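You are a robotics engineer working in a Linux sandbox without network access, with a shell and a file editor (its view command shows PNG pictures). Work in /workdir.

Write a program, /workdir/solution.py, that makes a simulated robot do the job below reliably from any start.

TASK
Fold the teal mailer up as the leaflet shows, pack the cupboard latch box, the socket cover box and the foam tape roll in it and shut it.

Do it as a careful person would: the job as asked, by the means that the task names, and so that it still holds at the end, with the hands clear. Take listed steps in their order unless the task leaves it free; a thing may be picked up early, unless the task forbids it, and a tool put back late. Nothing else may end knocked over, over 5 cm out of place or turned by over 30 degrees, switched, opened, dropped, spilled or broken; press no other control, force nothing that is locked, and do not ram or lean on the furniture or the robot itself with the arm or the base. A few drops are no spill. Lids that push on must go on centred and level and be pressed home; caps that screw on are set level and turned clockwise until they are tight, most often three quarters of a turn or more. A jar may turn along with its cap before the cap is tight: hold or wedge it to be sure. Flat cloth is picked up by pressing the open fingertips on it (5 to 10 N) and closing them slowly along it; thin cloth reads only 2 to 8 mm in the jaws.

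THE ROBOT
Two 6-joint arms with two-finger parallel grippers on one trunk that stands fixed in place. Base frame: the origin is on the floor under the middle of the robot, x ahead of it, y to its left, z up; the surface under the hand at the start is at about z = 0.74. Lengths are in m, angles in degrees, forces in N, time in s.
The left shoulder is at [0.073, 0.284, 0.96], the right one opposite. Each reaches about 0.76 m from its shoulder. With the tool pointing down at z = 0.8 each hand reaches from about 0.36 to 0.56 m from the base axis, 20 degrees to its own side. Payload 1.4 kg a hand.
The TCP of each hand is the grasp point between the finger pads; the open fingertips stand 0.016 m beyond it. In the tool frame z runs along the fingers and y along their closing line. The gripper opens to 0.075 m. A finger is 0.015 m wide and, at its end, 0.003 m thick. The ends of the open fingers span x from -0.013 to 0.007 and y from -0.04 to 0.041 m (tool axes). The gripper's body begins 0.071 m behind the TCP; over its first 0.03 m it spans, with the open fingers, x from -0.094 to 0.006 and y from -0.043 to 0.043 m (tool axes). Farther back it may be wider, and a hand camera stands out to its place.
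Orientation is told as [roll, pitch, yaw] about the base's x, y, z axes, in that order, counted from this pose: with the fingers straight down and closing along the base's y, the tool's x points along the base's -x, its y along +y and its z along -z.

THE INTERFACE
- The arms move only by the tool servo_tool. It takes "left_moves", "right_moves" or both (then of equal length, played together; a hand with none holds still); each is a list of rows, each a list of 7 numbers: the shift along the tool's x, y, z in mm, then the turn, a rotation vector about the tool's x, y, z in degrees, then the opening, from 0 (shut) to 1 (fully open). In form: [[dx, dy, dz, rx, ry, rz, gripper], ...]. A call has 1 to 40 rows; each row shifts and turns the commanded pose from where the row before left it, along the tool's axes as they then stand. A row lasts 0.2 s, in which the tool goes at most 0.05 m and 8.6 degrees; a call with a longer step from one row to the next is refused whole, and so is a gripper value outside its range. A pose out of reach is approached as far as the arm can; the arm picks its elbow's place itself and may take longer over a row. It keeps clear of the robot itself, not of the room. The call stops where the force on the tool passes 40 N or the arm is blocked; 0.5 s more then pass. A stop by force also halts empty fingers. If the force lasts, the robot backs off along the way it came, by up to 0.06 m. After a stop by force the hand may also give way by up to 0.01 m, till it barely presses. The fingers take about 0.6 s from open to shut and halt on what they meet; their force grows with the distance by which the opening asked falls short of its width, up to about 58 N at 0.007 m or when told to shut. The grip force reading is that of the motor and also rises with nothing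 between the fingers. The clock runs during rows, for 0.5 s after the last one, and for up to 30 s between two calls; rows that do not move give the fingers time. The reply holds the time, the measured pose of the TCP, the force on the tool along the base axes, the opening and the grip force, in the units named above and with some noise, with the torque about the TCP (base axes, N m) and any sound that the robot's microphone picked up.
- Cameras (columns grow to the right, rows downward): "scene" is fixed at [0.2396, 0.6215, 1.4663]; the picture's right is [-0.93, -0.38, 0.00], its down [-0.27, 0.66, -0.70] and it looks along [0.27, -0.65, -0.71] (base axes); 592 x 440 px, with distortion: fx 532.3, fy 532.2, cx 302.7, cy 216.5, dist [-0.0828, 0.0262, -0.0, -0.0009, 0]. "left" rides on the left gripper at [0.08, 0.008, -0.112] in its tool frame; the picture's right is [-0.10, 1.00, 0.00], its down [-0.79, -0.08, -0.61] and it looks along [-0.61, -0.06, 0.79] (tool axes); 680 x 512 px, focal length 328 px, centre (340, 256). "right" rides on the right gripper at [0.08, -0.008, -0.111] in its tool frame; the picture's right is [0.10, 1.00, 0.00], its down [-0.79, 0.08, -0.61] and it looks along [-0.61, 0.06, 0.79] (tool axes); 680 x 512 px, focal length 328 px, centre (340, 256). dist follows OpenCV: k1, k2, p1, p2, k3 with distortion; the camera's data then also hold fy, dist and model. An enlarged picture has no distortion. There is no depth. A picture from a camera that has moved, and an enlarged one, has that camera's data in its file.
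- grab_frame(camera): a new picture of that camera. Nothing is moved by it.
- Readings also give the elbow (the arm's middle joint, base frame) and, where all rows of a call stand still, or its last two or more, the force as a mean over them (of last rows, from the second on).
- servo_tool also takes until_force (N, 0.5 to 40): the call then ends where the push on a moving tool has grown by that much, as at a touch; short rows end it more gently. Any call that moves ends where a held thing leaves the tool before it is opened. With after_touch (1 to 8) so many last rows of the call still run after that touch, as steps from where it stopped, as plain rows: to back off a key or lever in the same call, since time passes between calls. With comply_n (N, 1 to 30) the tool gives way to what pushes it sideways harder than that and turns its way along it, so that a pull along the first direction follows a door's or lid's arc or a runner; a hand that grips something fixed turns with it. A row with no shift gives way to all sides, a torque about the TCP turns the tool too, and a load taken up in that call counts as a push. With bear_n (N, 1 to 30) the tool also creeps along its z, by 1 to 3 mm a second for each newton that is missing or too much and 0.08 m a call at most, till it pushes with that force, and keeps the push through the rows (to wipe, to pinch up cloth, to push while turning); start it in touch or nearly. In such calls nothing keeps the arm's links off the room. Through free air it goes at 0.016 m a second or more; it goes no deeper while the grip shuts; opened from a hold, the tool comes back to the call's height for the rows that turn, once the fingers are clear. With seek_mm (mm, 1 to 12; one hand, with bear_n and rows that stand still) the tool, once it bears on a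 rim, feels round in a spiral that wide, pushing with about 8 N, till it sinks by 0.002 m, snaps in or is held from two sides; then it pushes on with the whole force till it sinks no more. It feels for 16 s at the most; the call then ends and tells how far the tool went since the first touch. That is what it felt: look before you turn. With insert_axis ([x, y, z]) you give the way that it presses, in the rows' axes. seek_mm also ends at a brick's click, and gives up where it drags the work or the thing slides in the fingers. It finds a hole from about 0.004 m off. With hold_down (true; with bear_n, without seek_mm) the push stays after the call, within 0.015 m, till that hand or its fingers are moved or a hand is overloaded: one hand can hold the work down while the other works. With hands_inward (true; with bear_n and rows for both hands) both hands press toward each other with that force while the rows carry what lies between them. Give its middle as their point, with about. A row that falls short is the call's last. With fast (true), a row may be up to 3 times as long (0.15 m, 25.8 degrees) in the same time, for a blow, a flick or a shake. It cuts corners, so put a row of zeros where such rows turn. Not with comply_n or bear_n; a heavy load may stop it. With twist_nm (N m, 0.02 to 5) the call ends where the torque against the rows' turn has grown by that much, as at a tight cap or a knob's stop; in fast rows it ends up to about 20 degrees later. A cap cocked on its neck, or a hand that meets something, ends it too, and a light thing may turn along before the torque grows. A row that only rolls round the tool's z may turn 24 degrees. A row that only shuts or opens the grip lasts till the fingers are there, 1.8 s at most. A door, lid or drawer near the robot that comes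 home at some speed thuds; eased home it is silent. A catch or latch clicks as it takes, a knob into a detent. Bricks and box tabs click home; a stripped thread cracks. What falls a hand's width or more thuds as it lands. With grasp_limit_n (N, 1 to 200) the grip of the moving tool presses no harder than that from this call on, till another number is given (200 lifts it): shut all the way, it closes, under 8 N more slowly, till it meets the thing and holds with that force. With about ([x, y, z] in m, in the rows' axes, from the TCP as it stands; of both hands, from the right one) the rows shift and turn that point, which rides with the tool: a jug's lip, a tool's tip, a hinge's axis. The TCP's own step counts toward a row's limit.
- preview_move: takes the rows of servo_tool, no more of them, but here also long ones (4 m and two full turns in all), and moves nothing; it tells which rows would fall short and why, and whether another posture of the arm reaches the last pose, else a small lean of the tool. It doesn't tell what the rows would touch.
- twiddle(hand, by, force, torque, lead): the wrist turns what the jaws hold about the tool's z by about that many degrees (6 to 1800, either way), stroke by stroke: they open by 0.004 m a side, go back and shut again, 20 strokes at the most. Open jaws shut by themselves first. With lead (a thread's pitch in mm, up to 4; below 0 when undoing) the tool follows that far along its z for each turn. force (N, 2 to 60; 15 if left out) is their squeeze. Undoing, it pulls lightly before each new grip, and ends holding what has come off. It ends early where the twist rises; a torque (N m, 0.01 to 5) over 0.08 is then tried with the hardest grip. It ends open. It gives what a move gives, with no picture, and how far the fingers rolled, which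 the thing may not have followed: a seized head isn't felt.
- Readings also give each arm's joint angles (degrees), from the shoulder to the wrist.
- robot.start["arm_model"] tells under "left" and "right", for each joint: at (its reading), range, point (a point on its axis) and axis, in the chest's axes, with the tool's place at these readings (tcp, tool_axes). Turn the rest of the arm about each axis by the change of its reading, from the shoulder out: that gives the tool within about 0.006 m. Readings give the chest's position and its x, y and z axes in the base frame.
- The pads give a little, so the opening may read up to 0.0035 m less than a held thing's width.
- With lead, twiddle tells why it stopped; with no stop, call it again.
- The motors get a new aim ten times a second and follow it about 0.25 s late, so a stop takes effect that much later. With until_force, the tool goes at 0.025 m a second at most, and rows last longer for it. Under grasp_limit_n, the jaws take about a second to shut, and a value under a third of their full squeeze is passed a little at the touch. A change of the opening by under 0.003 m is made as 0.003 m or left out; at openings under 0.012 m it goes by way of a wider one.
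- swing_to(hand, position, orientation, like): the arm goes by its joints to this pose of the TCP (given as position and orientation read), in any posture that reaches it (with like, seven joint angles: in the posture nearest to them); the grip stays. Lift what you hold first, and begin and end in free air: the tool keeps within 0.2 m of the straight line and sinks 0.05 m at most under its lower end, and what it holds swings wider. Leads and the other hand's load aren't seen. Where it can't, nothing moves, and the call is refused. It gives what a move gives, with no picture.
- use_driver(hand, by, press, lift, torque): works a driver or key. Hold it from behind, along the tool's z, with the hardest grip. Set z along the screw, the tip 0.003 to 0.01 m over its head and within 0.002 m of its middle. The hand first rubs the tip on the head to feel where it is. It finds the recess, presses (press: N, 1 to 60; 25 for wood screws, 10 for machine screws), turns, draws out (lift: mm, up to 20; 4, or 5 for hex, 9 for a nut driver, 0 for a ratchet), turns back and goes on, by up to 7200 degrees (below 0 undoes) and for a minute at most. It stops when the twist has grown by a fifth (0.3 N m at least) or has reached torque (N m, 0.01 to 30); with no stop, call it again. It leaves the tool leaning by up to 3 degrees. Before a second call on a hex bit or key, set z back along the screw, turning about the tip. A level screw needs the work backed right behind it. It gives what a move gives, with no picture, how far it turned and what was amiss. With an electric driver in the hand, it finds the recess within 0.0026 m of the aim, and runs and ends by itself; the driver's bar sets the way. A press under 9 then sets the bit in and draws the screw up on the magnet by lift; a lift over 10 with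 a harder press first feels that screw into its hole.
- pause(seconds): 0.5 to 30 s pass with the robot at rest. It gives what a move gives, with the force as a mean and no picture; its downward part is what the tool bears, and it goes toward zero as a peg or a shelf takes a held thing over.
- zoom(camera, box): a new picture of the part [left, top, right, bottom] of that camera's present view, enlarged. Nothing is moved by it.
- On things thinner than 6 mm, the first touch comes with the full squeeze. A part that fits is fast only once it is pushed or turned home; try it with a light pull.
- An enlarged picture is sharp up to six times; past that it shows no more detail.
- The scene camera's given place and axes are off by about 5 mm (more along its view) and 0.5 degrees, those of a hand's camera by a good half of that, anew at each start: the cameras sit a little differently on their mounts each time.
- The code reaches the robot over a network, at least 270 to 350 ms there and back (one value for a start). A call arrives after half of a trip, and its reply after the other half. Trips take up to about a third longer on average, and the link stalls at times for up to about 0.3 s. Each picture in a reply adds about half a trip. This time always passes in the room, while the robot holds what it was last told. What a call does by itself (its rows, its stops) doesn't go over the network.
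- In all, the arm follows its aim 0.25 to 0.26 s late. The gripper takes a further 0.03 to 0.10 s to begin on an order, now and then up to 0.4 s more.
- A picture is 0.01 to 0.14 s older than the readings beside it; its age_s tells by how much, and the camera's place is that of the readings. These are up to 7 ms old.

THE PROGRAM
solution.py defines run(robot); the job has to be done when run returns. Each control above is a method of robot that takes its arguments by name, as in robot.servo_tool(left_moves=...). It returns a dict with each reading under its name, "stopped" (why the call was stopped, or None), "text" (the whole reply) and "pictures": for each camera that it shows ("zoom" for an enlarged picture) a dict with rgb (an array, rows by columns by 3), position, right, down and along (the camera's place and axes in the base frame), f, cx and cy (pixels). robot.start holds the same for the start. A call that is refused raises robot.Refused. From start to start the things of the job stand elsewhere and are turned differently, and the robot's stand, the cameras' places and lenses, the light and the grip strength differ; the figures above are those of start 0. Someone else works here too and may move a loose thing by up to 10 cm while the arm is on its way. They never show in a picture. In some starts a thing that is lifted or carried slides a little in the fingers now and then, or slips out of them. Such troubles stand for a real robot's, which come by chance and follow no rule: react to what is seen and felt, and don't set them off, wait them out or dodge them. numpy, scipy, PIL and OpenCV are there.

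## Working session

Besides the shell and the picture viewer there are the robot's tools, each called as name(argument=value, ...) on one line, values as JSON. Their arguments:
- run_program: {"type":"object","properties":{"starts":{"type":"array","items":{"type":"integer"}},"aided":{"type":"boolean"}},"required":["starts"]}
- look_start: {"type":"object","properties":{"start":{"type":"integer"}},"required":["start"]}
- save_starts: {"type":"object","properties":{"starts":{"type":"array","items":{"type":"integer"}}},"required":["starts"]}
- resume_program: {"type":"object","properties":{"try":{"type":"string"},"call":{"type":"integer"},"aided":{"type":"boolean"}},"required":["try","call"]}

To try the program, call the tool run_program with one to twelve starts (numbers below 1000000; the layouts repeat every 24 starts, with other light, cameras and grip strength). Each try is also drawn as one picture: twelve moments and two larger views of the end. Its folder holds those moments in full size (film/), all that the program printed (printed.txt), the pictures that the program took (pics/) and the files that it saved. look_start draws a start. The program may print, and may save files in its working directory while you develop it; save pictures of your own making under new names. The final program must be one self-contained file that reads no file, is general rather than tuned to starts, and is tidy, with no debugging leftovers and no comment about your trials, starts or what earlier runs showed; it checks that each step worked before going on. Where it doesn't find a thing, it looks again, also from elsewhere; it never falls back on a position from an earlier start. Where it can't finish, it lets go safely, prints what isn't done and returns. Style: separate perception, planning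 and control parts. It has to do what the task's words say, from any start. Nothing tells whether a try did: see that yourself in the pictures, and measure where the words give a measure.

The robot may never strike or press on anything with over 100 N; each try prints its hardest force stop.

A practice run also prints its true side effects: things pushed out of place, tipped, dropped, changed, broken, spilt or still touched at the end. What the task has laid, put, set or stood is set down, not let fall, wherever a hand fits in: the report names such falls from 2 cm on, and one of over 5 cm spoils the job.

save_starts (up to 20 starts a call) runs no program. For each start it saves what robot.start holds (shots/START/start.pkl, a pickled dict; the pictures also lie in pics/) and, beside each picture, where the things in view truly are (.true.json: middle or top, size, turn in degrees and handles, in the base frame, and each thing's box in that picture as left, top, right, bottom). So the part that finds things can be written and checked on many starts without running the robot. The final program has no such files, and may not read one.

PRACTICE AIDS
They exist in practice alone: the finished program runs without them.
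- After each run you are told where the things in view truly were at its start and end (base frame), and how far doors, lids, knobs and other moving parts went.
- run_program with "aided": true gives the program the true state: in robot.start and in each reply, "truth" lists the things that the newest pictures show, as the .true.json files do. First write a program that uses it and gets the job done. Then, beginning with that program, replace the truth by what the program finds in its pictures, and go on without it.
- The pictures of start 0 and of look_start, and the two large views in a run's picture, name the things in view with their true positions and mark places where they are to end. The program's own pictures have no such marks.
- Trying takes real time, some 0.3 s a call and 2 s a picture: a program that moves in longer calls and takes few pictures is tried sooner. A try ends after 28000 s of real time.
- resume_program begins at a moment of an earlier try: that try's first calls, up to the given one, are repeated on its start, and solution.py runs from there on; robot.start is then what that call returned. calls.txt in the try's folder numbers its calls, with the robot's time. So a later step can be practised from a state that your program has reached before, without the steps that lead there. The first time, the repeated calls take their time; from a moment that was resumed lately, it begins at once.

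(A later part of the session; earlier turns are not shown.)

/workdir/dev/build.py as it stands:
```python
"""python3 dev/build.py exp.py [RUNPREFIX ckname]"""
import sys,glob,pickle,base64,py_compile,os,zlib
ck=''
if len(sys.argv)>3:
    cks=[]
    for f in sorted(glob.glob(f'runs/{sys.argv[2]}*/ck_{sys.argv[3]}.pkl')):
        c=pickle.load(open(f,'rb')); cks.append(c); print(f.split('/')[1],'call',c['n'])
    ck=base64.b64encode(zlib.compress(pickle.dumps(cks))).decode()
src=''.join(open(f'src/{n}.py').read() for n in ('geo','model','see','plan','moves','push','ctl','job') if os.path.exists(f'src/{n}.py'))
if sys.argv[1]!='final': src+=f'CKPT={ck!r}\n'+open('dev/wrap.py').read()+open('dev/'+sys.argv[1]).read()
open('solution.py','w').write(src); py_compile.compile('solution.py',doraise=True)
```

run_program(starts=[0,9,12,17], aided=true)

```text
start 0: the program ran to its end; ended at 385 s after 176 calls; force stops 1, the hardest at 40 N; side effects: none; picture: runs/056_start0/film.png
truly, at the start (base frame, m): teal mailer middle [0.33, -0.142, 0.741], turned -84.0 degrees; cupboard latch box middle [0.353, 0.232, 0.749], turned -51.0 degrees; teal mailer inside top [0.334, -0.141, 0.743], turned -84.0 degrees; socket cover box middle [0.511, -0.332, 0.748], turned -111.0 degrees; foam tape roll middle [0.357, -0.535, 0.748], turned -3.0 degrees; teal mailer left front ear middle [0.228, -0.039, 0.741], turned to -0.0 degrees (shut 90.0, open 0.0); teal mailer left outer wall middle [0.315, -0.013, 0.741], turned to -0.0 degrees (shut 90.0, open 0.0); teal mailer left wall top middle [0.31, 0.027, 0.741], turned to 0.0 degrees (shut 90.0, open 0.0); teal mailer left inner wall middle [0.306, 0.066, 0.741], turned to 0.0 degrees (shut 90.0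, open 0.0); teal mailer front wall middle [0.24, -0.152, 0.741], turned to 0.0 degrees (shut 90.0, open 0.0); teal mailer left back ear middle [0.405, -0.019, 0.741], turned to 0.0 degrees (shut 90.0, open 0.0); teal mailer right front ear middle [0.254, -0.265, 0.741], turned to -0.0 degrees (shut 90.0, open 0.0); teal mailer right outer wall middle [0.344, -0.271, 0.741], turned to -0.0 degrees (shut 90.0, open 0.0); teal mailer right wall top middle [0.349, -0.311, 0.741], turned to 0.0 degrees (shut 90.0, open 0.0); teal mailer back wall middle [0.42, -0.132, 0.741], turned to -0.0 degrees (shut 90.0, open 0.0); teal mailer right inner wall middle [0.353, -0.35, 0.741], turned to 0.0 degrees (shut 90.0, open 0.0)
truly, at the end (base frame, m): teal mailer middle [0.402, -0.016, 0.741], turned -4.0 degrees; foam tape roll middle [0.357, -0.535, 0.748], turned -3.0 degrees; teal mailer back wall middle [0.406, 0.042, 0.778], turned to 82.7 degrees (shut 90.0, open 0.0); teal mailer front wall middle [0.399, -0.074, 0.778], turned to 84.4 degrees (shut 90.0, open 0.0); teal mailer lid middle [0.406, 0.045, 0.866], turned to 9.6 degrees (shut 90.0, open 0.0); teal mailer left back ear middle [0.292, 0.05, 0.776], turned to -1.1 degrees (shut 90.0, open 0.0); teal mailer left lid wing middle [0.297, 0.051, 0.866], turned to 0.1 degrees (shut 90.0, open 0.0); teal mailer right back ear middle [0.52, 0.035, 0.776], turned to -1.1 degrees (shut 90.0, open 0.0); teal mailer left front ear middle [0.285, -0.067, 0.776], turned to -1.0 degrees (shut 90.0, open 0.0); teal mailer right lid wing middle [0.515, 0.038, 0.866], turned to 0.0 degrees (shut 90.0, open 0.0); teal mailer tuck flap middle [0.406, 0.042, 0.951], turned to -1.0 degrees (shut 90.0, open 0.0); teal mailer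 left outer wall middle [0.273, -0.008, 0.741], turned to -0.0 degrees (shut 90.0, open 0.0); teal mailer right outer wall middle [0.532, -0.024, 0.742], turned to 0.0 degrees (shut 90.0, open 0.0); teal mailer right wall top middle [0.572, -0.027, 0.742], turned to 0.1 degrees (shut 90.0, open 0.0); teal mailer right inner wall middle [0.611, -0.029, 0.742], turned to 0.0 degrees (shut 90.0, open 0.0); mailer leaflet middle [0.841, -0.034, 0.873], turned -95.0 degrees
truly, parts that move: teal mailer left front ear turns from 90 (shut) to 0 (open) degrees: -0 at the start, -11.6 to 0.1 on the way, -1 at the end; teal mailer left outer wall turns from 90 (shut) to 0 (open) degrees: -0 at the start, -0 to -0 on the way, -0 at the end; teal mailer left wall top turns from 90 (shut) to 0 (open) degrees: 0 at the start, -0.1 to 0 on the way, 0 at the end; teal mailer left inner wall turns from 90 (shut) to 0 (open) degrees: 0 at the start, 0 to 0.1 on the way, 0.1 at the end; teal mailer front wall turns from 90 (shut) to 0 (open) degrees: 0 at the start, -0.1 to 142.1 on the way, 84.4 at the end; teal mailer left back ear turns from 90 (shut) to 0 (open) degrees: 0 at the start, -9.5 to 0 on the way, -1.1 at the end; teal mailer right front ear turns from 90 (shut) to 0 (open) degrees: -0 at the start, -1.3 to 0.1 on the way, -1.3 at the end; teal mailer right outer wall turns from 90 (shut) to 0 (open) degrees: -0 at the start, -0 to -0 on the way, 0 at the end
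172 TROUBLE 93 a move was stopped: stopped in row 7 (left hand): the force on the tool passed its limit at 40 N (the readings are from after the stop); the commanded pose is now the measured one
385 DONE

start 9: the program ran to its end; ended at 572 s after 244 calls; force stops 4, the hardest at 40 N; side effects: kit mailer is still touched; picture: runs/056_start9/film.png
truly, at the start (base frame, m): teal mailer middle [0.438, -0.071, 0.741], turned -89.0 degrees; cupboard latch box middle [0.394, 0.411, 0.749], turned 21.0 degrees; teal mailer inside top [0.442, -0.071, 0.743], turned -89.0 degrees; socket cover box middle [0.618, -0.295, 0.748], turned -68.0 degrees; foam tape roll middle [0.293, -0.255, 0.748], turned -163.0 degrees; teal mailer right front ear middle [0.351, -0.186, 0.741], turned to -0.0 degrees (shut 90.0, open 0.0); teal mailer right outer wall middle [0.44, -0.201, 0.741], turned to -0.0 degrees (shut 90.0, open 0.0); teal mailer front wall middle [0.347, -0.073, 0.741], turned to -0.0 degrees (shut 90.0, open 0.0); teal mailer right wall top middle [0.441, -0.241, 0.741], turned to 0.0 degrees (shut 90.0, open 0.0); teal mailer left front ear middle [0.346, 0.041, 0.741], turned to -0.0 degrees (shut 90.0, open 0.0); teal mailer right inner wall middle [0.442, -0.28, 0.741], turned to 0.0 degrees (shut 90.0, open 0.0); teal mailer right back ear middle [0.529, -0.183, 0.741], turned to 0.0 degrees (shut 90.0, open 0.0); teal mailer left outer wall middle [0.435, 0.059, 0.741], turned to -0.0 degrees (shut 90.0, open 0.0); teal mailer back wall middle [0.528, -0.069, 0.741], turned to -0.0 degrees (shut 90.0, open 0.0); teal mailer left wall top middle [0.434, 0.099, 0.741], turned to 0.0 degrees (shut 90.0, open 0.0); teal mailer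 left inner wall middle [0.434, 0.138, 0.741], turned to 0.0 degrees (shut 90.0, open 0.0)
truly, at the end (base frame, m): teal mailer middle [0.409, 0.023, 0.741], turned 178.0 degrees; cupboard latch box middle [0.389, 0.483, 0.749], turned -2.0 degrees; teal mailer inside top [0.409, 0.019, 0.743], turned 178.0 degrees; socket cover box middle [0.391, -0.488, 0.748], turned -178.0 degrees; foam tape roll middle [0.505, -0.488, 0.748], turned -162.0 degrees; teal mailer front wall middle [0.412, 0.088, 0.776], turned to 72.2 degrees (shut 90.0, open 0.0); teal mailer back wall middle [0.406, -0.068, 0.741], turned to -0.0 degrees (shut 90.0, open 0.0); teal mailer lid middle [0.403, -0.156, 0.746], turned to 4.4 degrees (shut 90.0, open 0.0); teal mailer right front ear middle [0.298, 0.092, 0.775], turned to 0.0 degrees (shut 90.0, open 0.0); teal mailer right lid wing middle [0.294, -0.151, 0.746], turned to 0.7 degrees (shut 90.0, open 0.0); teal mailer right outer wall middle [0.279, 0.028, 0.742], turned to 0.2 degrees (shut 90.0, open 0.0); teal mailer right back ear middle [0.292, -0.062, 0.742], turned to 0.6 degrees (shut 90.0, open 0.0); teal mailer tuck flap middle [0.399, -0.241, 0.752], turned to 0.0 degrees (shut 90.0, open 0.0); teal mailer left front ear middle [0.526, 0.083, 0.775], turned to 0.0 degrees (shut 90.0, open 0.0); teal mailer left lid wing middle [0.512, -0.16, 0.745], turned to 0.0 degrees (shut 90.0, open 0.0); teal mailer left back ear middle [0.52, -0.07, 0.742], turned to 0.0 degrees (shut 90.0, open 0.0)
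truly, parts that move: teal mailer right front ear turns from 90 (shut) to 0 (open) degrees: -0 at the start, -0 to -0 on the way, 0 at the end; teal mailer right outer wall turns from 90 (shut) to 0 (open) degrees: -0 at the start, -0 to 0.6 on the way, 0.2 at the end; teal mailer front wall turns from 90 (shut) to 0 (open) degrees: -0 at the start, -0 to 127.3 on the way, 72.2 at the end; teal mailer right wall top turns from 90 (shut) to 0 (open) degrees: 0 at the start, -0.1 to 0 on the way, -0.1 at the end; teal mailer left front ear turns from 90 (shut) to 0 (open) degrees: -0 at the start, -0 to -0 on the way, 0 at the end; teal mailer right inner wall turns from 90 (shut) to 0 (open) degrees: 0 at the start, 0 to 0.1 on the way, 0.1 at the end; teal mailer right back ear turns from 90 (shut) to 0 (open) degrees: 0 at the start, 0 to 0.8 on the way, 0.6 at the end; teal mailer left outer wall turns from 90 (shut) to 0 (open) degrees: -0 at the start, -0 to 0.1 on the way, 0 at the end
209 TROUBLE 105 a move was stopped: stopped in row 7 (right hand): the force on the tool passed its limit at 40 N (the readings are from after the stop); the commanded pose is now the measured one
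220 TROUBLE 112 a move was stopped: stopped in row 7 (right hand): the force on the tool passed its limit at 40 N (the readings are from after the stop); the commanded pose is now the measured one
245 TROUBLE 123 a move was stopped: stopped in row 7 (right hand): the force on the tool passed its limit at 40 N (the readings are from after the stop); the commanded pose is now the measured one
317 TROUBLE 151 a move was stopped: stopped in row 7 (right hand): the force on the tool passed its limit at 40 N (the readings are from after the stop); the commanded pose is now the measured one
571 TROUBLE 244 could not raise the back wall
571 FAILED in 5

start 12: the program ran to its end; ended at 610 s after 261 calls; force stops 2, the hardest at 40 N; side effects: none; picture: runs/056_start12/film.png
truly, at the start (base frame, m): teal mailer middle [0.43, -0.122, 0.741], turned -81.0 degrees; cupboard latch box middle [0.514, 0.366, 0.749], turned -165.0 degrees; teal mailer inside top [0.434, -0.121, 0.743], turned -81.0 degrees; socket cover box middle [0.459, -0.463, 0.748], turned 156.0 degrees; foam tape roll middle [0.6, -0.406, 0.748], turned 82.0 degrees; teal mailer right front ear middle [0.36, -0.248, 0.741], turned to -0.0 degrees (shut 90.0, open 0.0); teal mailer front wall middle [0.341, -0.136, 0.741], turned to -0.0 degrees (shut 90.0, open 0.0); teal mailer left front ear middle [0.323, -0.023, 0.741], turned to -0.0 degrees (shut 90.0, open 0.0); teal mailer right outer wall middle [0.451, -0.25, 0.741], turned to -0.0 degrees (shut 90.0, open 0.0); teal mailer right wall top middle [0.457, -0.289, 0.741], turned to 0.0 degrees (shut 90.0, open 0.0); teal mailer left wall top middle [0.402, 0.046, 0.741], turned to 0.0 degrees (shut 90.0, open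 0.0); teal mailer left outer wall middle [0.409, 0.007, 0.741], turned to -0.0 degrees (shut 90.0, open 0.0); teal mailer left inner wall middle [0.396, 0.085, 0.741], turned to 0.0 degrees (shut 90.0, open 0.0); teal mailer right inner wall middle [0.464, -0.328, 0.741], turned to 0.0 degrees (shut 90.0, open 0.0); teal mailer right back ear middle [0.536, -0.22, 0.741], turned to 0.0 degrees (shut 90.0, open 0.0); teal mailer left back ear middle [0.499, 0.005, 0.741], turned to 0.0 degrees (shut 90.0, open 0.0)
truly, at the end (base frame, m): teal mailer middle [0.41, 0.027, 0.741], turned 179.0 degrees; cupboard latch box middle [0.426, 0.486, 0.749], turned -179.0 degrees; socket cover box middle [0.459, -0.463, 0.748], turned 156.0 degrees; foam tape roll middle [0.382, -0.545, 0.748], turned 81.0 degrees; teal mailer back wall middle [0.408, -0.032, 0.778], turned to 82.0 degrees (shut 90.0, open 0.0); teal mailer front wall middle [0.411, 0.084, 0.778], turned to 84.7 degrees (shut 90.0, open 0.0); teal mailer lid middle [0.408, -0.036, 0.866], turned to 8.9 degrees (shut 90.0, open 0.0); teal mailer right back ear middle [0.294, -0.03, 0.776], turned to -1.2 degrees (shut 90.0, open 0.0); teal mailer left back ear middle [0.522, -0.035, 0.776], turned to -1.3 degrees (shut 90.0, open 0.0); teal mailer right lid wing middle [0.299, -0.034, 0.866], turned to 0.0 degrees (shut 90.0, open 0.0); teal mailer right front ear middle [0.297, 0.087, 0.776], turned to -1.0 degrees (shut 90.0, open 0.0); teal mailer left front ear middle [0.525, 0.082, 0.776], turned to -1.0 degrees (shut 90.0, open 0.0); teal mailer left lid wing middle [0.517, -0.039, 0.866], turned to -0.1 degrees (shut 90.0, open 0.0); teal mailer right outer wall middle [0.28, 0.03, 0.741], turned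 to -1.4 degrees (shut 90.0, open 0.0); teal mailer tuck flap middle [0.408, -0.036, 0.951], turned to -1.0 degrees (shut 90.0, open 0.0); teal mailer left outer wall middle [0.539, 0.024, 0.742], turned to 0.0 degrees (shut 90.0, open 0.0)
truly, parts that move: teal mailer right front ear turns from 90 (shut) to 0 (open) degrees: -0 at the start, -12.8 to 0.2 on the way, -1 at the end; teal mailer front wall turns from 90 (shut) to 0 (open) degrees: -0 at the start, -0 to 142.6 on the way, 84.7 at the end; teal mailer left front ear turns from 90 (shut) to 0 (open) degrees: -0 at the start, -12.8 to 0.1 on the way, -1 at the end; teal mailer right outer wall turns from 90 (shut) to 0 (open) degrees: -0 at the start, -1.8 to -0 on the way, -1.4 at the end; teal mailer right wall top turns from 90 (shut) to 0 (open) degrees: 0 at the start, -0.1 to 0 on the way, -0.1 at the end; teal mailer left wall top turns from 90 (shut) to 0 (open) degrees: 0 at the start, 0 to 0 on the way, -0 at the end; teal mailer left outer wall turns from 90 (shut) to 0 (open) degrees: -0 at the start, -0 to -0 on the way, 0 at the end; teal mailer left inner wall turns from 90 (shut) to 0 (open) degrees: 0 at the start, 0 to 0 on the way, 0 at the end
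200 TROUBLE 98 a move was stopped: stopped in row 7 (right hand): the force on the tool passed its limit at 40 N (the readings are from after the stop); the commanded pose is now the measured one
366 TROUBLE 164 a move was stopped: stopped in row 7 (left hand): the force on the tool passed its limit at 40 N (the readings are from after the stop); the commanded pose is now the measured one
610 DONE

start 17: the program ran to its end; ended at 473 s after 226 calls; force stops 0; side effects: kit mailer is still touched; picture: runs/056_start17/film.png
truly, at the start (base frame, m): teal mailer middle [0.455, -0.011, 0.741], turned 125.0 degrees; cupboard latch box middle [0.441, 0.298, 0.749], turned -16.0 degrees; teal mailer inside top [0.452, -0.013, 0.743], turned 125.0 degrees; socket cover box middle [0.23, -0.325, 0.748], turned -100.0 degrees; foam tape roll middle [0.525, -0.406, 0.748], turned 116.0 degrees; teal mailer left lid wing middle [0.37, -0.202, 0.741], turned to 0.0 degrees (shut 90.0, open 0.0); teal mailer right wall top middle [0.358, 0.129, 0.741], turned to 0.0 degrees (shut 90.0, open 0.0); teal mailer right outer wall middle [0.381, 0.096, 0.741], turned to -0.0 degrees (shut 90.0, open 0.0); teal mailer right inner wall middle [0.336, 0.161, 0.741], turned to 0.0 degrees (shut 90.0, open 0.0); teal mailer right back ear middle [0.317, 0.032, 0.741], turned to 0.0 degrees (shut 90.0, open 0.0); teal mailer left back ear middle [0.447, -0.155, 0.741], turned to 0.0 degrees (shut 90.0, open 0.0); teal mailer lid middle [0.308, -0.113, 0.741], turned to -0.0 degrees (shut 90.0, open 0.0); teal mailer tuck flap middle [0.238, -0.162, 0.741], turned to -0.0 degrees (shut 90.0, open 0.0); teal mailer right front ear middle [0.463, 0.134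, 0.741], turned to -0.0 degrees (shut 90.0, open 0.0); teal mailer right lid wing middle [0.246, -0.023, 0.741], turned to 0.0 degrees (shut 90.0, open 0.0); teal mailer back wall middle [0.381, -0.062, 0.741], turned to -0.0 degrees (shut 90.0, open 0.0)
truly, at the end (base frame, m): teal mailer middle [0.381, -0.027, 0.741], turned 3.0 degrees; cupboard latch box middle [0.385, 0.486, 0.749], turned 3.0 degrees; teal mailer inside top [0.38, -0.023, 0.743], turned 3.0 degrees; socket cover box middle [0.267, -0.49, 0.748], turned -180.0 degrees; foam tape roll middle [0.385, -0.488, 0.748], turned 116.0 degrees; teal mailer front wall middle [0.384, -0.09, 0.777], turned to 75.3 degrees (shut 90.0, open 0.0); teal mailer tuck flap middle [0.365, 0.237, 0.742], turned to -0.1 degrees (shut 90.0, open 0.0); teal mailer left front ear middle [0.27, -0.096, 0.775], turned to 0.0 degrees (shut 90.0, open 0.0); teal mailer back wall middle [0.375, 0.064, 0.741], turned to 0.0 degrees (shut 90.0, open 0.0); teal mailer left outer wall middle [0.251, -0.034, 0.742], turned to 0.0 degrees (shut 90.0, open 0.0); teal mailer right front ear middle [0.498, -0.083, 0.775], turned to 0.0 degrees (shut 90.0, open 0.0); teal mailer lid middle [0.37, 0.152, 0.742], turned to 0.0 degrees (shut 90.0, open 0.0); teal mailer left back ear middle [0.262, 0.055, 0.742], turned to 0.0 degrees (shut 90.0, open 0.0); teal mailer right outer wall middle [0.51, -0.019, 0.742], turned to 0.0 degrees (shut 90.0, open 0.0); teal mailer left wall top middle [0.211, -0.037, 0.742], turned to -0.0 degrees (shut 90.0, open 0.0); teal mailer right lid wing middle [0.479, 0.158, 0.742], turned to 0.1 degrees (shut 90.0, open 0.0)
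truly, parts that move: teal mailer left lid wing turns from 90 (shut) to 0 (open) degrees: 0 at the start, 0 to 0.5 on the way, 0.4 at the end; teal mailer right wall top turns from 90 (shut) to 0 (open) degrees: 0 at the start, -0.1 to 0 on the way, -0.1 at the end; teal mailer right outer wall turns from 90 (shut) to 0 (open) degrees: -0 at the start, -0 to 0.1 on the way, 0 at the end; teal mailer right inner wall turns from 90 (shut) to 0 (open) degrees: 0 at the start, 0 to 0.2 on the way, 0.1 at the end; teal mailer right back ear turns from 90 (shut) to 0 (open) degrees: 0 at the start, 0 to 0.1 on the way, 0.1 at the end; teal mailer left back ear turns from 90 (shut) to 0 (open) degrees: 0 at the start, 0 to 0 on the way, 0 at the end; teal mailer lid turns from 90 (shut) to 0 (open) degrees: -0 at the start, -0.1 to -0 on the way, 0 at the end; teal mailer tuck flap turns from 90 (shut) to 0 (open) degrees: -0 at the start, -0.1 to -0 on the way, -0.1 at the end
472 TROUBLE 226 could not raise the back wall
472 FAILED in 5
```

```bash
cd /workdir && wc -l src/*.py dev/wrap.py dev/mock.py dev/build.py && ls runs | tail -8 && ls runs/056_start0 | head -30
```

```text
   181 src/ctl.py
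   165 src/geo.py
   649 src/job.py
   165 src/model.py
   246 src/moves.py
   177 src/plan.py
   144 src/push.py
   437 src/see.py
   110 dev/wrap.py
    47 dev/mock.py
    11 dev/build.py
  2332 total
055_start22
055_start4
055_start7
055_start8
056_start0
056_start12
056_start17
056_start9
calls.txt
ck_1.pkl
ck_2.pkl
ck_3.pkl
ck_4.pkl
ck_5.pkl
ck_6.pkl
ck_7.pkl
film
film.png
log.pkl
log.txt
pics
printed.txt
solution.py
```

```bash
cd /workdir && cat src/job.py
```

```text
# ======================================================================= the job


class Survey:
    """Getting to know the robot's errors and the table."""

    def __init__(self, rig):
        self.rig, self.room = rig, rig.room

    def first_sight(self):
        for attempt in range(3):
            views = [self.rig.view("scene")] + [self.rig.view(hand) for hand in HANDS if attempt]
            blank = find_blank(views)
            if blank:
                return Fit(views[:1], blank, FLAT_DOUBT).mailer, views[0]
            for hand in HANDS:
                self.rig.travel(hand, for_hand(hand, pose(lean(-20, -20 - 10 * attempt, 15), (370, 250, 940))))
        raise Trouble("the flat mailer is not to be seen")

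    def calibrate(self):
        """Find the joints' offsets and the cameras' true mounts from views of the flat blank."""
        rig = self.rig
        rig.rest()
        blank, scene = self.first_sight()
        self.room.mailer = blank
        located = locate_camera(scene, blank)
        shots = [("scene", lambda *_: scene.frame, *located)] if located else []
        for hand in HANDS:
            arm = rig[hand]
            postures = viewpoints(arm, apply(blank.place, (15, 0, 0)), self.room, rig.obstacle(hand), (215, 290), 25)
            for angles in varied_tour(postures, arm.posture, 10):
                rig.swing(hand, angles, 0)
                view = rig.view(hand)
                located = locate_camera(view, blank)
                if located:
                    shots.append((hand, arm.camera_model(), *located))
            if sum(shot[0] == hand for shot in shots) < 5:
                raise Trouble(f"the {hand} camera has too few good views of the mailer")
            rig.rest(hand)
        place, errors, misfits = calibrate(shots, blank)
        if np.median(misfits) > 2.5:
            raise Trouble("the views of the mailer do not agree")
        self.room.mailer = blank.at(place)
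        for camera, (offsets, shift, mount) in errors.items():
            rig.mounts[camera] = mount
            if camera in HANDS:
                rig[camera].correct(offsets, shift)

    def side_views(self, hand):
        """Views of the table on one side, each from another place."""
        for tool in (pose(lean(0, 0, 20), (440, 330, 950)), pose(lean(-70, 0, 10), (420, 250, 930)), pose(lean(0, 15, 5), (330, 400, 930))):
            self.rig.travel(hand, for_hand(hand, tool), OPEN)
            yield self.rig.view(hand)

    def map_table(self, items):
        views = [self.rig.view("scene")] + [view for hand in HANDS for view in self.side_views(hand)]
        self.room.table = Table(views, self.room.mailer)
        for item in items:
            item.place = find_item(item, views, self.room.table.margin(plan_points(0)) > -10)
            if item.place is None:
                self.search(item)

    def search(self, item):
        """Look for a thing all over the table, beginning on the side where it was last seen."""
        where, views = self.room.table.margin(plan_points(0)) > -10, [self.rig.view("scene")]
        for hand in HANDS[::-1] if item.place is not None and item.place[1, 3] < 0 else HANDS:
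            self.rig.rest(other(hand))
            views += self.side_views(hand)
            self.rig.travel(hand, for_hand(hand, pose(lean(-20, -30, 15), (370, 250, 950))))
            views.append(self.rig.view(hand))
            item.place = find_item(item, views, where)
            if item.place is not None:
                return
        raise Trouble(f"the {item.name} is not to be seen")


def stay(*push):
    """The hand keeps its aim and pushes with this force."""
    return Waypoint(None, push)


class Bench:
    """The mailer as it was last seen, and moves that are given in its frame for the left hand."""

    def __init__(self, rig):
        self.rig, self.room = rig, rig.room
        self.creased, self.spans, self.holds = set(), {}, {}

    @property
    def mailer(self):
        return self.room.mailer

    def expect(self, folds):
        """Folds that are about to change, each with its least, likeliest and greatest angle."""
        self.room.mailer = self.mailer.but({key: angles[1] for key, angles in folds.items()})
        self.spans.update({key: angles[::2] for key, angles in folds.items()})
        self.creased.update(folds)

    def doubt(self):
        folds = [30 if key in self.spans else 5 if key in self.creased else 0.7 for key in list(PANELS)[1:]]
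        return np.array([*((4, 4, 2) if self.holds else (12, 12, 6)), *folds], float)

    def more_views(self, hand):
        """Ever more views of the mailer; for the later ones a hand that is free goes elsewhere."""
        middle = apply(self.mailer.place, (20, 0, 40))
        yield [self.rig.view(hand)]
        yield [self.rig.view("scene", (middle, 300))]
        yield [self.rig.view(other(hand))]
        if hand not in self.holds:
            arm = self.rig[hand]
            postures = viewpoints(arm, middle, self.room, self.rig.obstacle(hand), (260, 330), 25)
            for angles in varied_tour(postures, arm.posture, 3) if postures else ():
                self.rig.swing(hand, angles)
                yield [self.rig.view(hand)]

    def look(self, hand, least=2):
        """Update the mailer from at least so many views, the first of them by this hand's camera."""
        views = []
        for more in self.more_views(hand):
            views += more
            fit = len(views) >= least and track(views, self.mailer, self.doubt(), self.spans)
            if fit:
                self.room.mailer, self.spans = fit.mailer, {}
                return
        raise Trouble("the mailer is not to be made out")

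    def placed(self, hand, point):
        place = self.mailer.place
        tool = self.rig[hand].aim if point.tool is None else place @ for_hand(hand, point.tool)
        return Waypoint(tool, place[:3, :3] @ (np.array(point.push) * (1, SIDES[hand], 1)), point.opening)

    def play(self, paths, step=15.0, rest=0):
        self.rig.move({hand: [self.placed(hand, point) for point in path] for hand, path in paths.items()}, step, rest)

    def go(self, hand, point):
        self.free(hand)
        point = self.placed(hand, point)
        self.rig.travel(hand, point.tool, point.opening)

    def approach(self, hand, point):
        """Go to where a piece of work begins, and take a last look from there."""
        self.go(hand, point)
        self.look(hand, least=1)
        if gap(self.rig[hand].aim, self.placed(hand, point).tool)[0] > 15:
            self.go(hand, point)

    def press(self, hand, points, force, most, slack=5.0):
        """Follow waypoints whose push of 1 N is scaled to what it takes to keep up with them."""
        arm = self.rig[hand]
        for point in points:
            point = self.placed(hand, point)
            for _ in range(3):
                self.rig.move({hand: [point._replace(push=force * point.push)]}, step=8)
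                lag, spent = arm.lag @ point.push, force >= most
                force = np.clip(force + 0.8 * lag / arm.give(point.push), 0, most)
                if lag < slack or spent:
                    break

    def clear(self, *hands):
        for hand in hands or HANDS:
            self.free(hand)
            self.rig.rest(hand)

    def hold(self, hand, kind):
        """Press the mailer onto the table."""
        if self.holds.get(hand) != kind:
            path = HOLDS[kind]
            self.clear(other(hand))
            self.approach(hand, path[0])
            self.play({hand: path[:-2]}, step=25)
            self.holds[hand] = kind
            self.play({hand: path[-2:]}, step=5, rest=1)

    def pinch(self, hand, kind, tool_for, opening, retreat, down=0.0):
        """Take a panel between the fingers."""
        if self.holds.get(hand) != (kind, opening, retreat):
            self.approach(hand, Waypoint(backed(tool_for(self.mailer), retreat), opening=opening))
            self.play({hand: [Waypoint(backed(tool_for(self.mailer), distance)) for distance in (retreat, 0)]})
            self.holds[hand] = (kind, opening, retreat)
            self.rig.grip(hand, 0, 40)
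            if down:
                self.play({hand: [stay(0, 0, -down)]})

    def free(self, hand):
        """End a hold."""
        kind, tool = self.holds.pop(hand, None), self.rig[hand].aim
        if kind in HOLDS:
            self.rig.move({hand: [tool, shifted(tool, (0, 0, 18)), self.placed(hand, HOLDS[kind][0]).tool]}, step=25)
        elif kind:
            self.rig.move({hand: [tool]})
            self.rig.grip(hand, kind[1])
            self.rig.move({hand: [backed(tool, kind[2])]}, step=20)

    def back_off(self):
        """After a mishap: take the force off, let go of the card and draw the hands back."""
        for hand in HANDS:
            arm = self.rig[hand]
            if hand not in self.holds and self.mailer and self.mailer.distance(np.vstack(arm.parts())) < 25:
                arm.resync()
                if arm.width > 1.5:
                    self.rig.grip(hand, min(OPEN, arm.width + 15))
                self.rig.move({hand: [shifted(backed(arm.aim, 60), (0, 0, 5))]}, step=15)
        self.clear()

    def ensure(self, what, done, action, tries=3):
        """Repeat an action (it is told the number of the attempt) until its result is seen."""
        for attempt in range(tries):
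            if done():
                return
            try:
                action(attempt)
            except Trouble:
                self.back_off()
                self.look("left", least=3)
        if not done():
            raise Trouble(f"could not {what}")


class Handler:
    """Picking the things up and setting them down."""

    def __init__(self, bench, survey):
        self.bench, self.survey, self.rig, self.room = bench, survey, bench.rig, bench.room
        self.items, self.taken_at = packing_list(), None

    def others(self, item):
        return [thing for thing in self.items if thing is not item]

    def hand_for(self, item):
        return "left" if item.place[1, 3] > 0 else "right"

    def sight(self, item, hand, radius=150.0):
        """Update a thing's place from this hand's camera; False if it is not near where it was."""
        view, level = self.rig.view(hand), item.place[2, 3] - TABLE_Z
        seen = find_item(item, [view], np.linalg.norm(plan_points(level) - item.place[:3, 3], axis=2) < radius, level)
        if seen is not None:
            turns = round((heading(item.place) - heading(seen)) / 180)
            item.place = fit_item(item, view, seen @ pose(turn("z", 0 if item.round else 180 * turns)))
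        return seen is not None

    def hover(self, item, loose):
        """Bring a hand over a thing, wherever it has got to; returns the hand and the grasp."""
        for _ in range(5):
            hand = self.hand_for(item)
            grasp = choose_grasp(self.rig[hand], item, item.place, self.others(item), loose)
            if grasp is None:
                raise Trouble(f"the {item.name} is out of reach")
            if abs(item.place[1, 3]) < 250:
                self.bench.clear(other(hand))
            over = backed(item.place @ grasp, 70)
            self.rig.travel(hand, over, OPEN)
            if not self.sight(item, hand):
                self.survey.search(item)
            elif np.all(np.less(gap(over, backed(item.place @ grasp, 70)), (18, 10))) and can_grasp(self.rig[hand], item.place @ grasp):
                return hand, grasp
        raise Trouble(f"the {item.name} cannot be located")

    def pick(self, item, hand, grasp):
        tool = self.taken_at = item.place @ grasp
        self.rig.move({hand: [backed(tool, 45), tool]}, step=15)
        if not item.size[1] - 12 < self.rig.grip(hand, 0, 14 if item.round else 25) < item.size[1] + 6:
            raise Trouble(f"the {item.name} is not in the fingers")
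        self.rig[hand].load = apply(inverse(grasp), item.hull)
        self.rig.move({hand: [shifted(tool, (0, 0, 40))]}, step=15)
        self.check_grip(item, hand)

    def check_grip(self, item, hand):
        if self.rig[hand].width < item.size[1] - 12:
            raise Trouble(f"the {item.name} has slipped out of the fingers")

    def release(self, hand, opening):
        self.rig.grip(hand, opening)
        self.rig[hand].load = np.zeros((0, 3))

    def set_down(self, hand, tool):
        self.rig.move({hand: [shifted(tool, (0, 0, 10)), tool, Waypoint(tool, (0, 0, -2))]}, step=12)
        self.release(hand, OPEN)
        self.rig.move({hand: [tool, backed(tool, 70)]}, step=25)

    def park(self, item):
        hand, grasp = self.hover(item, loose=True)
        place = parking_place(self.rig[hand], item, grasp, self.others(item), self.room)
        self.pick(item, hand, grasp)
        self.rig.travel(hand, shifted(place @ grasp, (0, 0, 40)))
        self.check_grip(item, hand)
        item.place = place
        self.set_down(hand, place @ grasp)
        if not self.sight(item, hand, 90):
            raise Trouble(f"the {item.name} is not where it was set down")

    def recover(self, item):
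        """After a mishap: empty the hands and find the thing again."""
        for hand in HANDS:
            arm = self.rig[hand]
            if len(arm.load) and arm.width > item.size[1] - 12:
                self.rig.travel(hand, shifted(self.taken_at, (0, 0, 40)))
                self.set_down(hand, self.taken_at)
            elif arm.opening < OPEN or arm.tool[2, 3] < TABLE_Z + 60:
                self.release(hand, min(OPEN, item.size[1] + 8))
                self.rig.move({hand: [shifted(arm.aim, (0, 0, max(0, TABLE_Z + 115 - arm.aim[2, 3])))]}, step=15)
        self.survey.search(item)

    def clear_table(self):
        """Set the things aside, the outermost first, so that the blank can be turned and folded."""
        for item in sorted(self.items, key=lambda item: -abs(item.place[1, 3])):
            for attempt in range(4):
                if out_of_the_way(self.rig[self.hand_for(item)], item, self.others(item)):
                    break
                try:
                    self.park(item)
                    break
                except Trouble:
                    self.recover(item)
            else:
                raise Trouble(f"could not set the {item.name} aside")

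    def pack_one(self, item, level):
        bench = self.bench
        hand, grasp = self.hover(item, loose=False)
        self.pick(item, hand, grasp)
        way_in, lowering = packing_path(level)
        bench.go(hand, way_in[0])
        bench.look(hand)
        self.check_grip(item, hand)
        bench.play({hand: way_in[1:]}, step=20)
        bench.play({hand: lowering}, step=10, rest=1)
        self.check_grip(item, hand)
        item.place = bench.mailer.place @ pose(turn("z", 90), (2, 0, level))
        self.release(hand, self.rig[hand].width + 8)
        bench.play({hand: [lowering[1]] + way_in[::-1]}, step=15)

    def pack(self):
        level = CARD
        for item in self.items:
< truncated 50 characters >tem)))
            self.pack_one(item, level)
            level += item.size[2]


WORK_X = 405.0  # both hands reach all round the mailer when its middle lies this far ahead


class Folder:
    """The leaflet's steps up to the open tray."""

    def __init__(self, bench):
        self.bench, self.rig, self.room = bench, bench.rig, bench.room
        self.locked = set()

    @property
    def mailer(self):
        return self.room.mailer

    @property
    def lid_hand(self):
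        """The hand on the lid's side while the mailer lies sideways."""
        return "left" if wrap(self.mailer["yaw"]) > 0 else "right"

    def lay_sideways(self, items):
        """With the lid to one side, each hand has room behind one of the long walls."""
        bench, planner = self.bench, PushPlanner(self.rig.arms, self.room.table, items)

        def push(_):
            hand, path, expected = planner.next_push(self.mailer.place)
            bench.clear(other(hand))
            self.rig.travel(hand, path[0].tool, 0)
            self.rig.move({hand: path[1:]}, step=13)
            self.room.mailer = self.mailer.at(expected)
            bench.look(hand)

        bench.clear()
        bench.look("left", least=3)
        bench.ensure("turn the blank", lambda: off_sideways(self.mailer["x"] + 1j * self.mailer["y"], self.mailer["yaw"], self.room.table) < 1,
                     push, tries=30)

    def edge_height(self, name, point):
        return on_panel(self.mailer, name, (*point, 0))[0][2]

    def raise_front(self):
        bench, holder = self.bench, self.lid_hand
        hand = other(holder)

        def advance(attempt):
            bench.hold(holder, "from the lid's side")
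            if self.mailer["front"] < 4:
                way_in, lift, way_out = lift_front(-30 - 8 * (attempt % 3))
                bench.approach(hand, way_in[0])
                bench.play({hand: way_in}, step=20)
                bench.expect({"front": (0, 9, 35)})
                bench.play({hand: lift, holder: [stay(0, 0, -24)] * 3 + [stay(-9, 0, -24)]}, step=6)
                bench.play({hand: way_out, holder: [stay(0, 0, -18)]}, step=12)
            else:
                hook, (fold, way_out) = hook_front(), fold_front()
                bench.go(hand, hook[0])
                bench.expect({"front": (0, 77, 100)})
                bench.play({hand: hook}, step=10)
                bench.play({hand: fold}, step=12)
                self.rig.wait(6)
                bench.play({hand: way_out}, step=18)
            bench.look(hand)

        bench.ensure("raise the front wall", lambda: self.mailer["front"] > 58, advance, tries=8)

    def work_place(self, y, yaw):
        """As far out as the hands like it, if the table's edge and the leaflet allow."""
        table, reaches = self.room.table, np.arange(WORK_X, 369, -5)
        free = [x for x in reaches if table.leaflet_distance(np.array([x, y, TABLE_Z])) > STRIP_END + 25]
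        return on_table(max(table.front + 68, free[0] if free else reaches[-1]), y, yaw)

    def carry(self, goal, distance, angle):
        """Slide the mailer to a place by its front wall."""
        bench = self.bench

        def reach(hand, pinch):
            places = [between(self.mailer.place, goal, share) for share in np.linspace(0, 1, 21)]
            return list(takewhile(lambda place: posture_for(self.rig[hand], place @ pinch) is not None, places))

        def slide(_):
            hand, index = max(product(HANDS, (0, 1)), key=lambda pair: len(reach(pair[0], wall_pinches(self.mailer)[pair[1]])))
            bench.clear(other(hand))
            bench.approach(hand, Waypoint(for_hand(hand, backed(wall_pinches(self.mailer)[index], 75)), opening=45))
            pinch = wall_pinches(self.mailer)[index]
            places = reach(hand, pinch)
            if len(places) < 2:
                raise Trouble("the front wall is out of reach")
            self.rig.move({hand: [backed(places[0] @ pinch, 60), places[0] @ pinch]}, step=15)
            self.rig.grip(hand, 0, 15)
            self.room.mailer = self.mailer.at(places[-1])
            self.rig.move({hand: [shifted(place @ pinch, (0, 0, 3)) for place in places[::2]] + [places[-1] @ pinch]}, step=15)
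            self.rig.grip(hand, 40)
            self.rig.move({hand: [backed(places[-1] @ pinch, 75)]}, step=20)
            bench.look(hand)

        bench.ensure("slide the mailer to its place", lambda: np.all(np.less(gap(self.mailer.place, goal), (distance, angle))), slide, tries=5)

    def raise_back(self):
        bench, hand = self.bench, self.lid_hand
        self.carry(self.work_place(-30 * SIDES[hand], 93 * SIDES[hand]), 30, 7)

        def advance(attempt):
            bench.hold(other(hand), "from the front")
            if self.edge_height("flap", (LID_END, 0)) < 11:
                way_in, lift, way_out = lift_lid(-10 + 12 * (attempt % 3))
                bench.approach(hand, way_in[0])
                bench.play({hand: way_in}, step=20)
                bench.expect({"back": (0, 4, 25), "lid": (0, 2, 25)})
                bench.play({hand: lift}, step=8, rest=3)
                bench.play({hand: way_out}, step=18)
            else:
                fold, way_out = fold_back()
                bench.go(hand, fold[0])
                bench.expect({"back": (5, 60, 90), "lid": (-5, 9, 40), "flap": (-5, 0, 25)})
                bench.play({hand: fold}, step=16)
                self.rig.wait(6)
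                bench.play({hand: way_out}, step=14)
            bench.look(hand)

        bench.ensure("raise the back wall", lambda: self.mailer["back"] > 48, advance, tries=8)

    def set_walls(self):
        """Bend both walls far enough over that they spring back to upright."""
        bench = self.bench
        for wall, hand, yaw in (("back", self.lid_hand, BACK), ("front", other(self.lid_hand), FRONT)):
            def bend(attempt):
                hands = (hand, other(hand))
                way_in, both, alone, way_out = (dict(zip(hands, part)) for part in overfold(yaw, 152 + 3 * attempt))
                for each in hands:
                    if gap(self.rig[each].aim, bench.placed(each, way_in[each][0]).tool)[0] > 30:
                        bench.go(each, way_in[each][0]._replace(tool=backed(way_in[each][0].tool, 50)))
                bench.play(way_in, step=20)
                bench.expect({"back": (55, 82, 105), "front": (55, 82, 105), "lid": (-5, self.mailer["lid"], 35)})
                bench.play(both, step=10)
                bench.play(alone, step=8)
                self.rig.wait(8)
                bench.play(way_out, step=12)
                bench.look(hand, least=3)

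            bend(0)
            bench.ensure(f"set the {wall} wall upright", lambda: self.mailer[wall] > 79, lambda attempt: bend(attempt + 1), tries=2)

    def face_robot(self):
        for hand in HANDS:
            self.rig.move({hand: [backed(self.rig[hand].aim, 50)]})
        self.carry(self.work_place(0, 0), 20, 10)
        self.carry(on_table(WORK_X, 0, 0), 10, 3)

    def fold_ears(self):
        bench = self.bench
        for hand, wall in product(("right", "left"), ("front", "back")):
            name = f"{hand} {wall} ear"

            def fold(attempt):
                top = 147 + 4 * attempt
                bench.hold(other(hand), "inside")
                bench.approach(hand, fold_ear(self.mailer, wall, top)[0][0])
                way_in, sweep, way_out = fold_ear(self.mailer, wall, top)
                bench.play({hand: way_in}, step=25)
                bench.expect({name: (0, 93, 125)})
                bench.play({hand: sweep}, step=10)
                self.rig.wait(7)
                bench.play({hand: way_out})
                bench.look(hand)

            bench.ensure(f"fold the {name} in", lambda: self.mailer[name] > 84, fold)

    def straighten_walls(self, hand):
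        for wall in ("back", "front"):
            if self.mailer[wall] < 88:
                way_in, nudge, way_out = straighten(wall)
                self.bench.go(hand, way_in[0])
                self.bench.play({hand: way_in[1:]}, step=25)
                self.bench.expect({wall: (70, 88, 100)})
                self.bench.play({hand: nudge}, step=8, rest=2)
                self.bench.play({hand: way_out})

    def roll_side(self, hand):
        """One side wall goes up, and its top and inner wall are rolled in until the tabs click into their slots."""
        bench, (outer, top, inner) = self.bench, (f"{hand} {part}" for part in ("outer", "top", "inner"))
        clicks = self.rig.clicks

        def advance(attempt):
            if self.mailer[top] + self.mailer[inner] > 140:
                bench.holds.get(other(hand)) or bench.clear(other(hand))
                bench.approach(hand, HOLDS["on the side wall"][0])
                bench.play({hand: HOLDS["on the side wall"][:-2]}, step=20)
                bench.play({hand: HOLDS["on the side wall"][-2:]}, step=5, rest=3)
                bench.play({hand: HOLDS["on the side wall"][-2::-1]}, step=20)
                return
            bench.hold(other(hand), "inside")
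            if self.edge_height(inner, (0, SIDES[hand] * STRIP_END)) < 10:
                self.straighten_walls(hand)
                way_in, lift, way_out = lift_strip((0, 12, -12)[attempt % 3])
                bench.approach(hand, way_in[0])
                bench.play({hand: way_in}, step=20)
                bench.expect({outer: (0, 6, 30)})
                bench.play({hand: lift}, step=8, rest=10)
                bench.play({hand: way_out}, step=18)
            else:
                bench.go(hand, raise_strip()[0])
                bench.expect({outer: (30, 88, 100), top: (0, 88, 110), inner: (0, 85, 110)})
                bench.play({hand: raise_strip()}, step=16)
                bench.play({hand: roll_strip()}, step=7, rest=1)
                self.rig.grip(hand, 0)
                self.rig.wait(3)
                self.rig.move({hand: [self.rig[hand].tool]})
                self.rig.grip(hand, 40)
                self.rig.move({hand: [backed(self.rig[hand].aim, 90)]}, step=15)
            bench.look(hand)

        bench.ensure(f"lock the {hand} side wall", lambda: self.rig.clicks >= clicks + 2, advance, tries=9)
        self.room.mailer = self.mailer.but({outer: 90, top: 90, inner: 90})


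class Closer:
    """The leaflet's last two steps."""

    def __init__(self, bench):
        self.bench, self.rig, self.room = bench, bench.rig, bench.room

    @property
    def mailer(self):
        return self.room.mailer

    def fold_flap(self):
        bench = self.bench

        def fold(attempt):
            top = 108 + 6 * attempt
            bench.pinch("right", "lid", lid_pinch, 60, 95)
            bench.approach("left", moved_by(behind_flap(self.mailer, 0, 20), (0, 0, 40)))
            bench.play({"left": [moved_by(behind_flap(self.mailer, 0, off), (0, 0, 0)) for off in (20, 0)]})
            bench.expect({"flap": (0, 58, 100)})
            bench.press("left", [behind_flap(self.mailer, angle) for angle in np.linspace(15, top, 10)], 3.5, 9)
            way_out = [moved_by(behind_flap(self.mailer, angle), (0, 0, 0)) for angle in (top - 15, top - 35, 40)]
            bench.play({"left": way_out + [moved_by(way_out[-1], (0, 90, 20))]})
            bench.look("left")

        bench.ensure("fold the tuck flap", lambda: self.mailer["flap"] > 48, fold)

    def fold_wings(self):
        bench = self.bench
        for hand in HANDS:
            name = f"{hand} wing"

            def fold(attempt):
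                if hand == "left":
                    bench.pinch("right", "lid", lid_pinch, 60, 95)
                else:
                    bench.pinch("left", "flap", flap_pinch, 40, 60, down=6)
                bench.approach(hand, fold_wing(self.mailer, 168)[0][0])
                way_in, sweep, way_out = fold_wing(self.mailer, 168 + 3 * attempt)
                bench.play({hand: way_in})
                bench.expect({name: (0, 99, 130)})
                bench.play({hand: sweep}, step=8)
                self.rig.wait(7)
                bench.play({hand: way_out}, step=12)
                bench.look(hand)

            bench.ensure(f"fold the {name}", lambda: self.mailer[name] > 91, fold)

    def shut(self):
        bench, hand = self.bench, "right"

        def close(attempt):
            bench.free("left")
            bench.hold("left", "on the side wall")
            bench.approach(hand, moved_by(astride_lid(self.mailer, self.mailer["lid"], self.mailer["flap"], 0, 60), (0, 0, 25)))
            mailer, lid, flap = self.mailer, self.mailer["lid"], self.mailer["flap"]
            bench.expect({"lid": (30, 88, 95), "flap": (40, 90, 110)})
            bench.play({hand: [astride_lid(mailer, lid, angle, force, 55)
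                               for angle, force in zip(np.linspace(flap, 114, 6), np.linspace(0, 5.5, 6))]}, step=6, rest=2)
            path = [astride_lid(mailer, angle, 114, 5.5) for angle in (12, 20, 28, 34, 40, 45, 50, 54, 58, 62) if angle > lid]
            bench.play({hand: path}, step=5, rest=1)
            rear = apply(inverse(lid_frame(mailer, 62)) @ path[-1].tool, (0, path[-1].opening / 2, TIP))[2] - WALL - CARD / 2
            bench.press(hand, [on_lid(mailer, angle, rear) for angle in (64, 68, 73, 78, 84, 90)], 3, 12, slack=3)
            self.rig.wait(10)
            tool = self.rig[hand].aim
            self.rig.move({hand: [tool, shifted(tool, (0, 0, 15)), shifted(tool, (0, 0, 70))]}, step=8)
            bench.look(hand)

        bench.ensure("shut the lid", lambda: self.mailer["lid"] > 84, close, tries=1)
        bench.clear()


class Job:
    def __init__(self, robot):
        self.rig = Rig(robot, Room())
        self.survey, self.bench = Survey(self.rig), Bench(self.rig)
        self.handler, self.folder, self.closer = Handler(self.bench, self.survey), Folder(self.bench), Closer(self.bench)

    def steps(self):
        survey, handler, folder, closer = self.survey, self.handler, self.folder, self.closer
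        return [("find the mailer", survey.calibrate),
                ("find the things", lambda: survey.map_table(handler.items)),
                ("set the things aside", handler.clear_table),
                ("lay the blank sideways", lambda: folder.lay_sideways(handler.items)),
                ("raise the front wall", folder.raise_front),
                ("raise the back wall", folder.raise_back),
                ("set both walls upright", folder.set_walls),
                ("turn the mailer to the front", folder.face_robot),
                ("fold the four ears in", folder.fold_ears),
                ("roll the left side wall", lambda: folder.roll_side("left")),
                ("roll the right side wall", lambda: folder.roll_side("right")),
                ("pack the things", handler.pack),
                ("fold the tuck flap", closer.fold_flap),
                ("fold the lid's wings", closer.fold_wings),
                ("shut the lid", closer.shut)]
```

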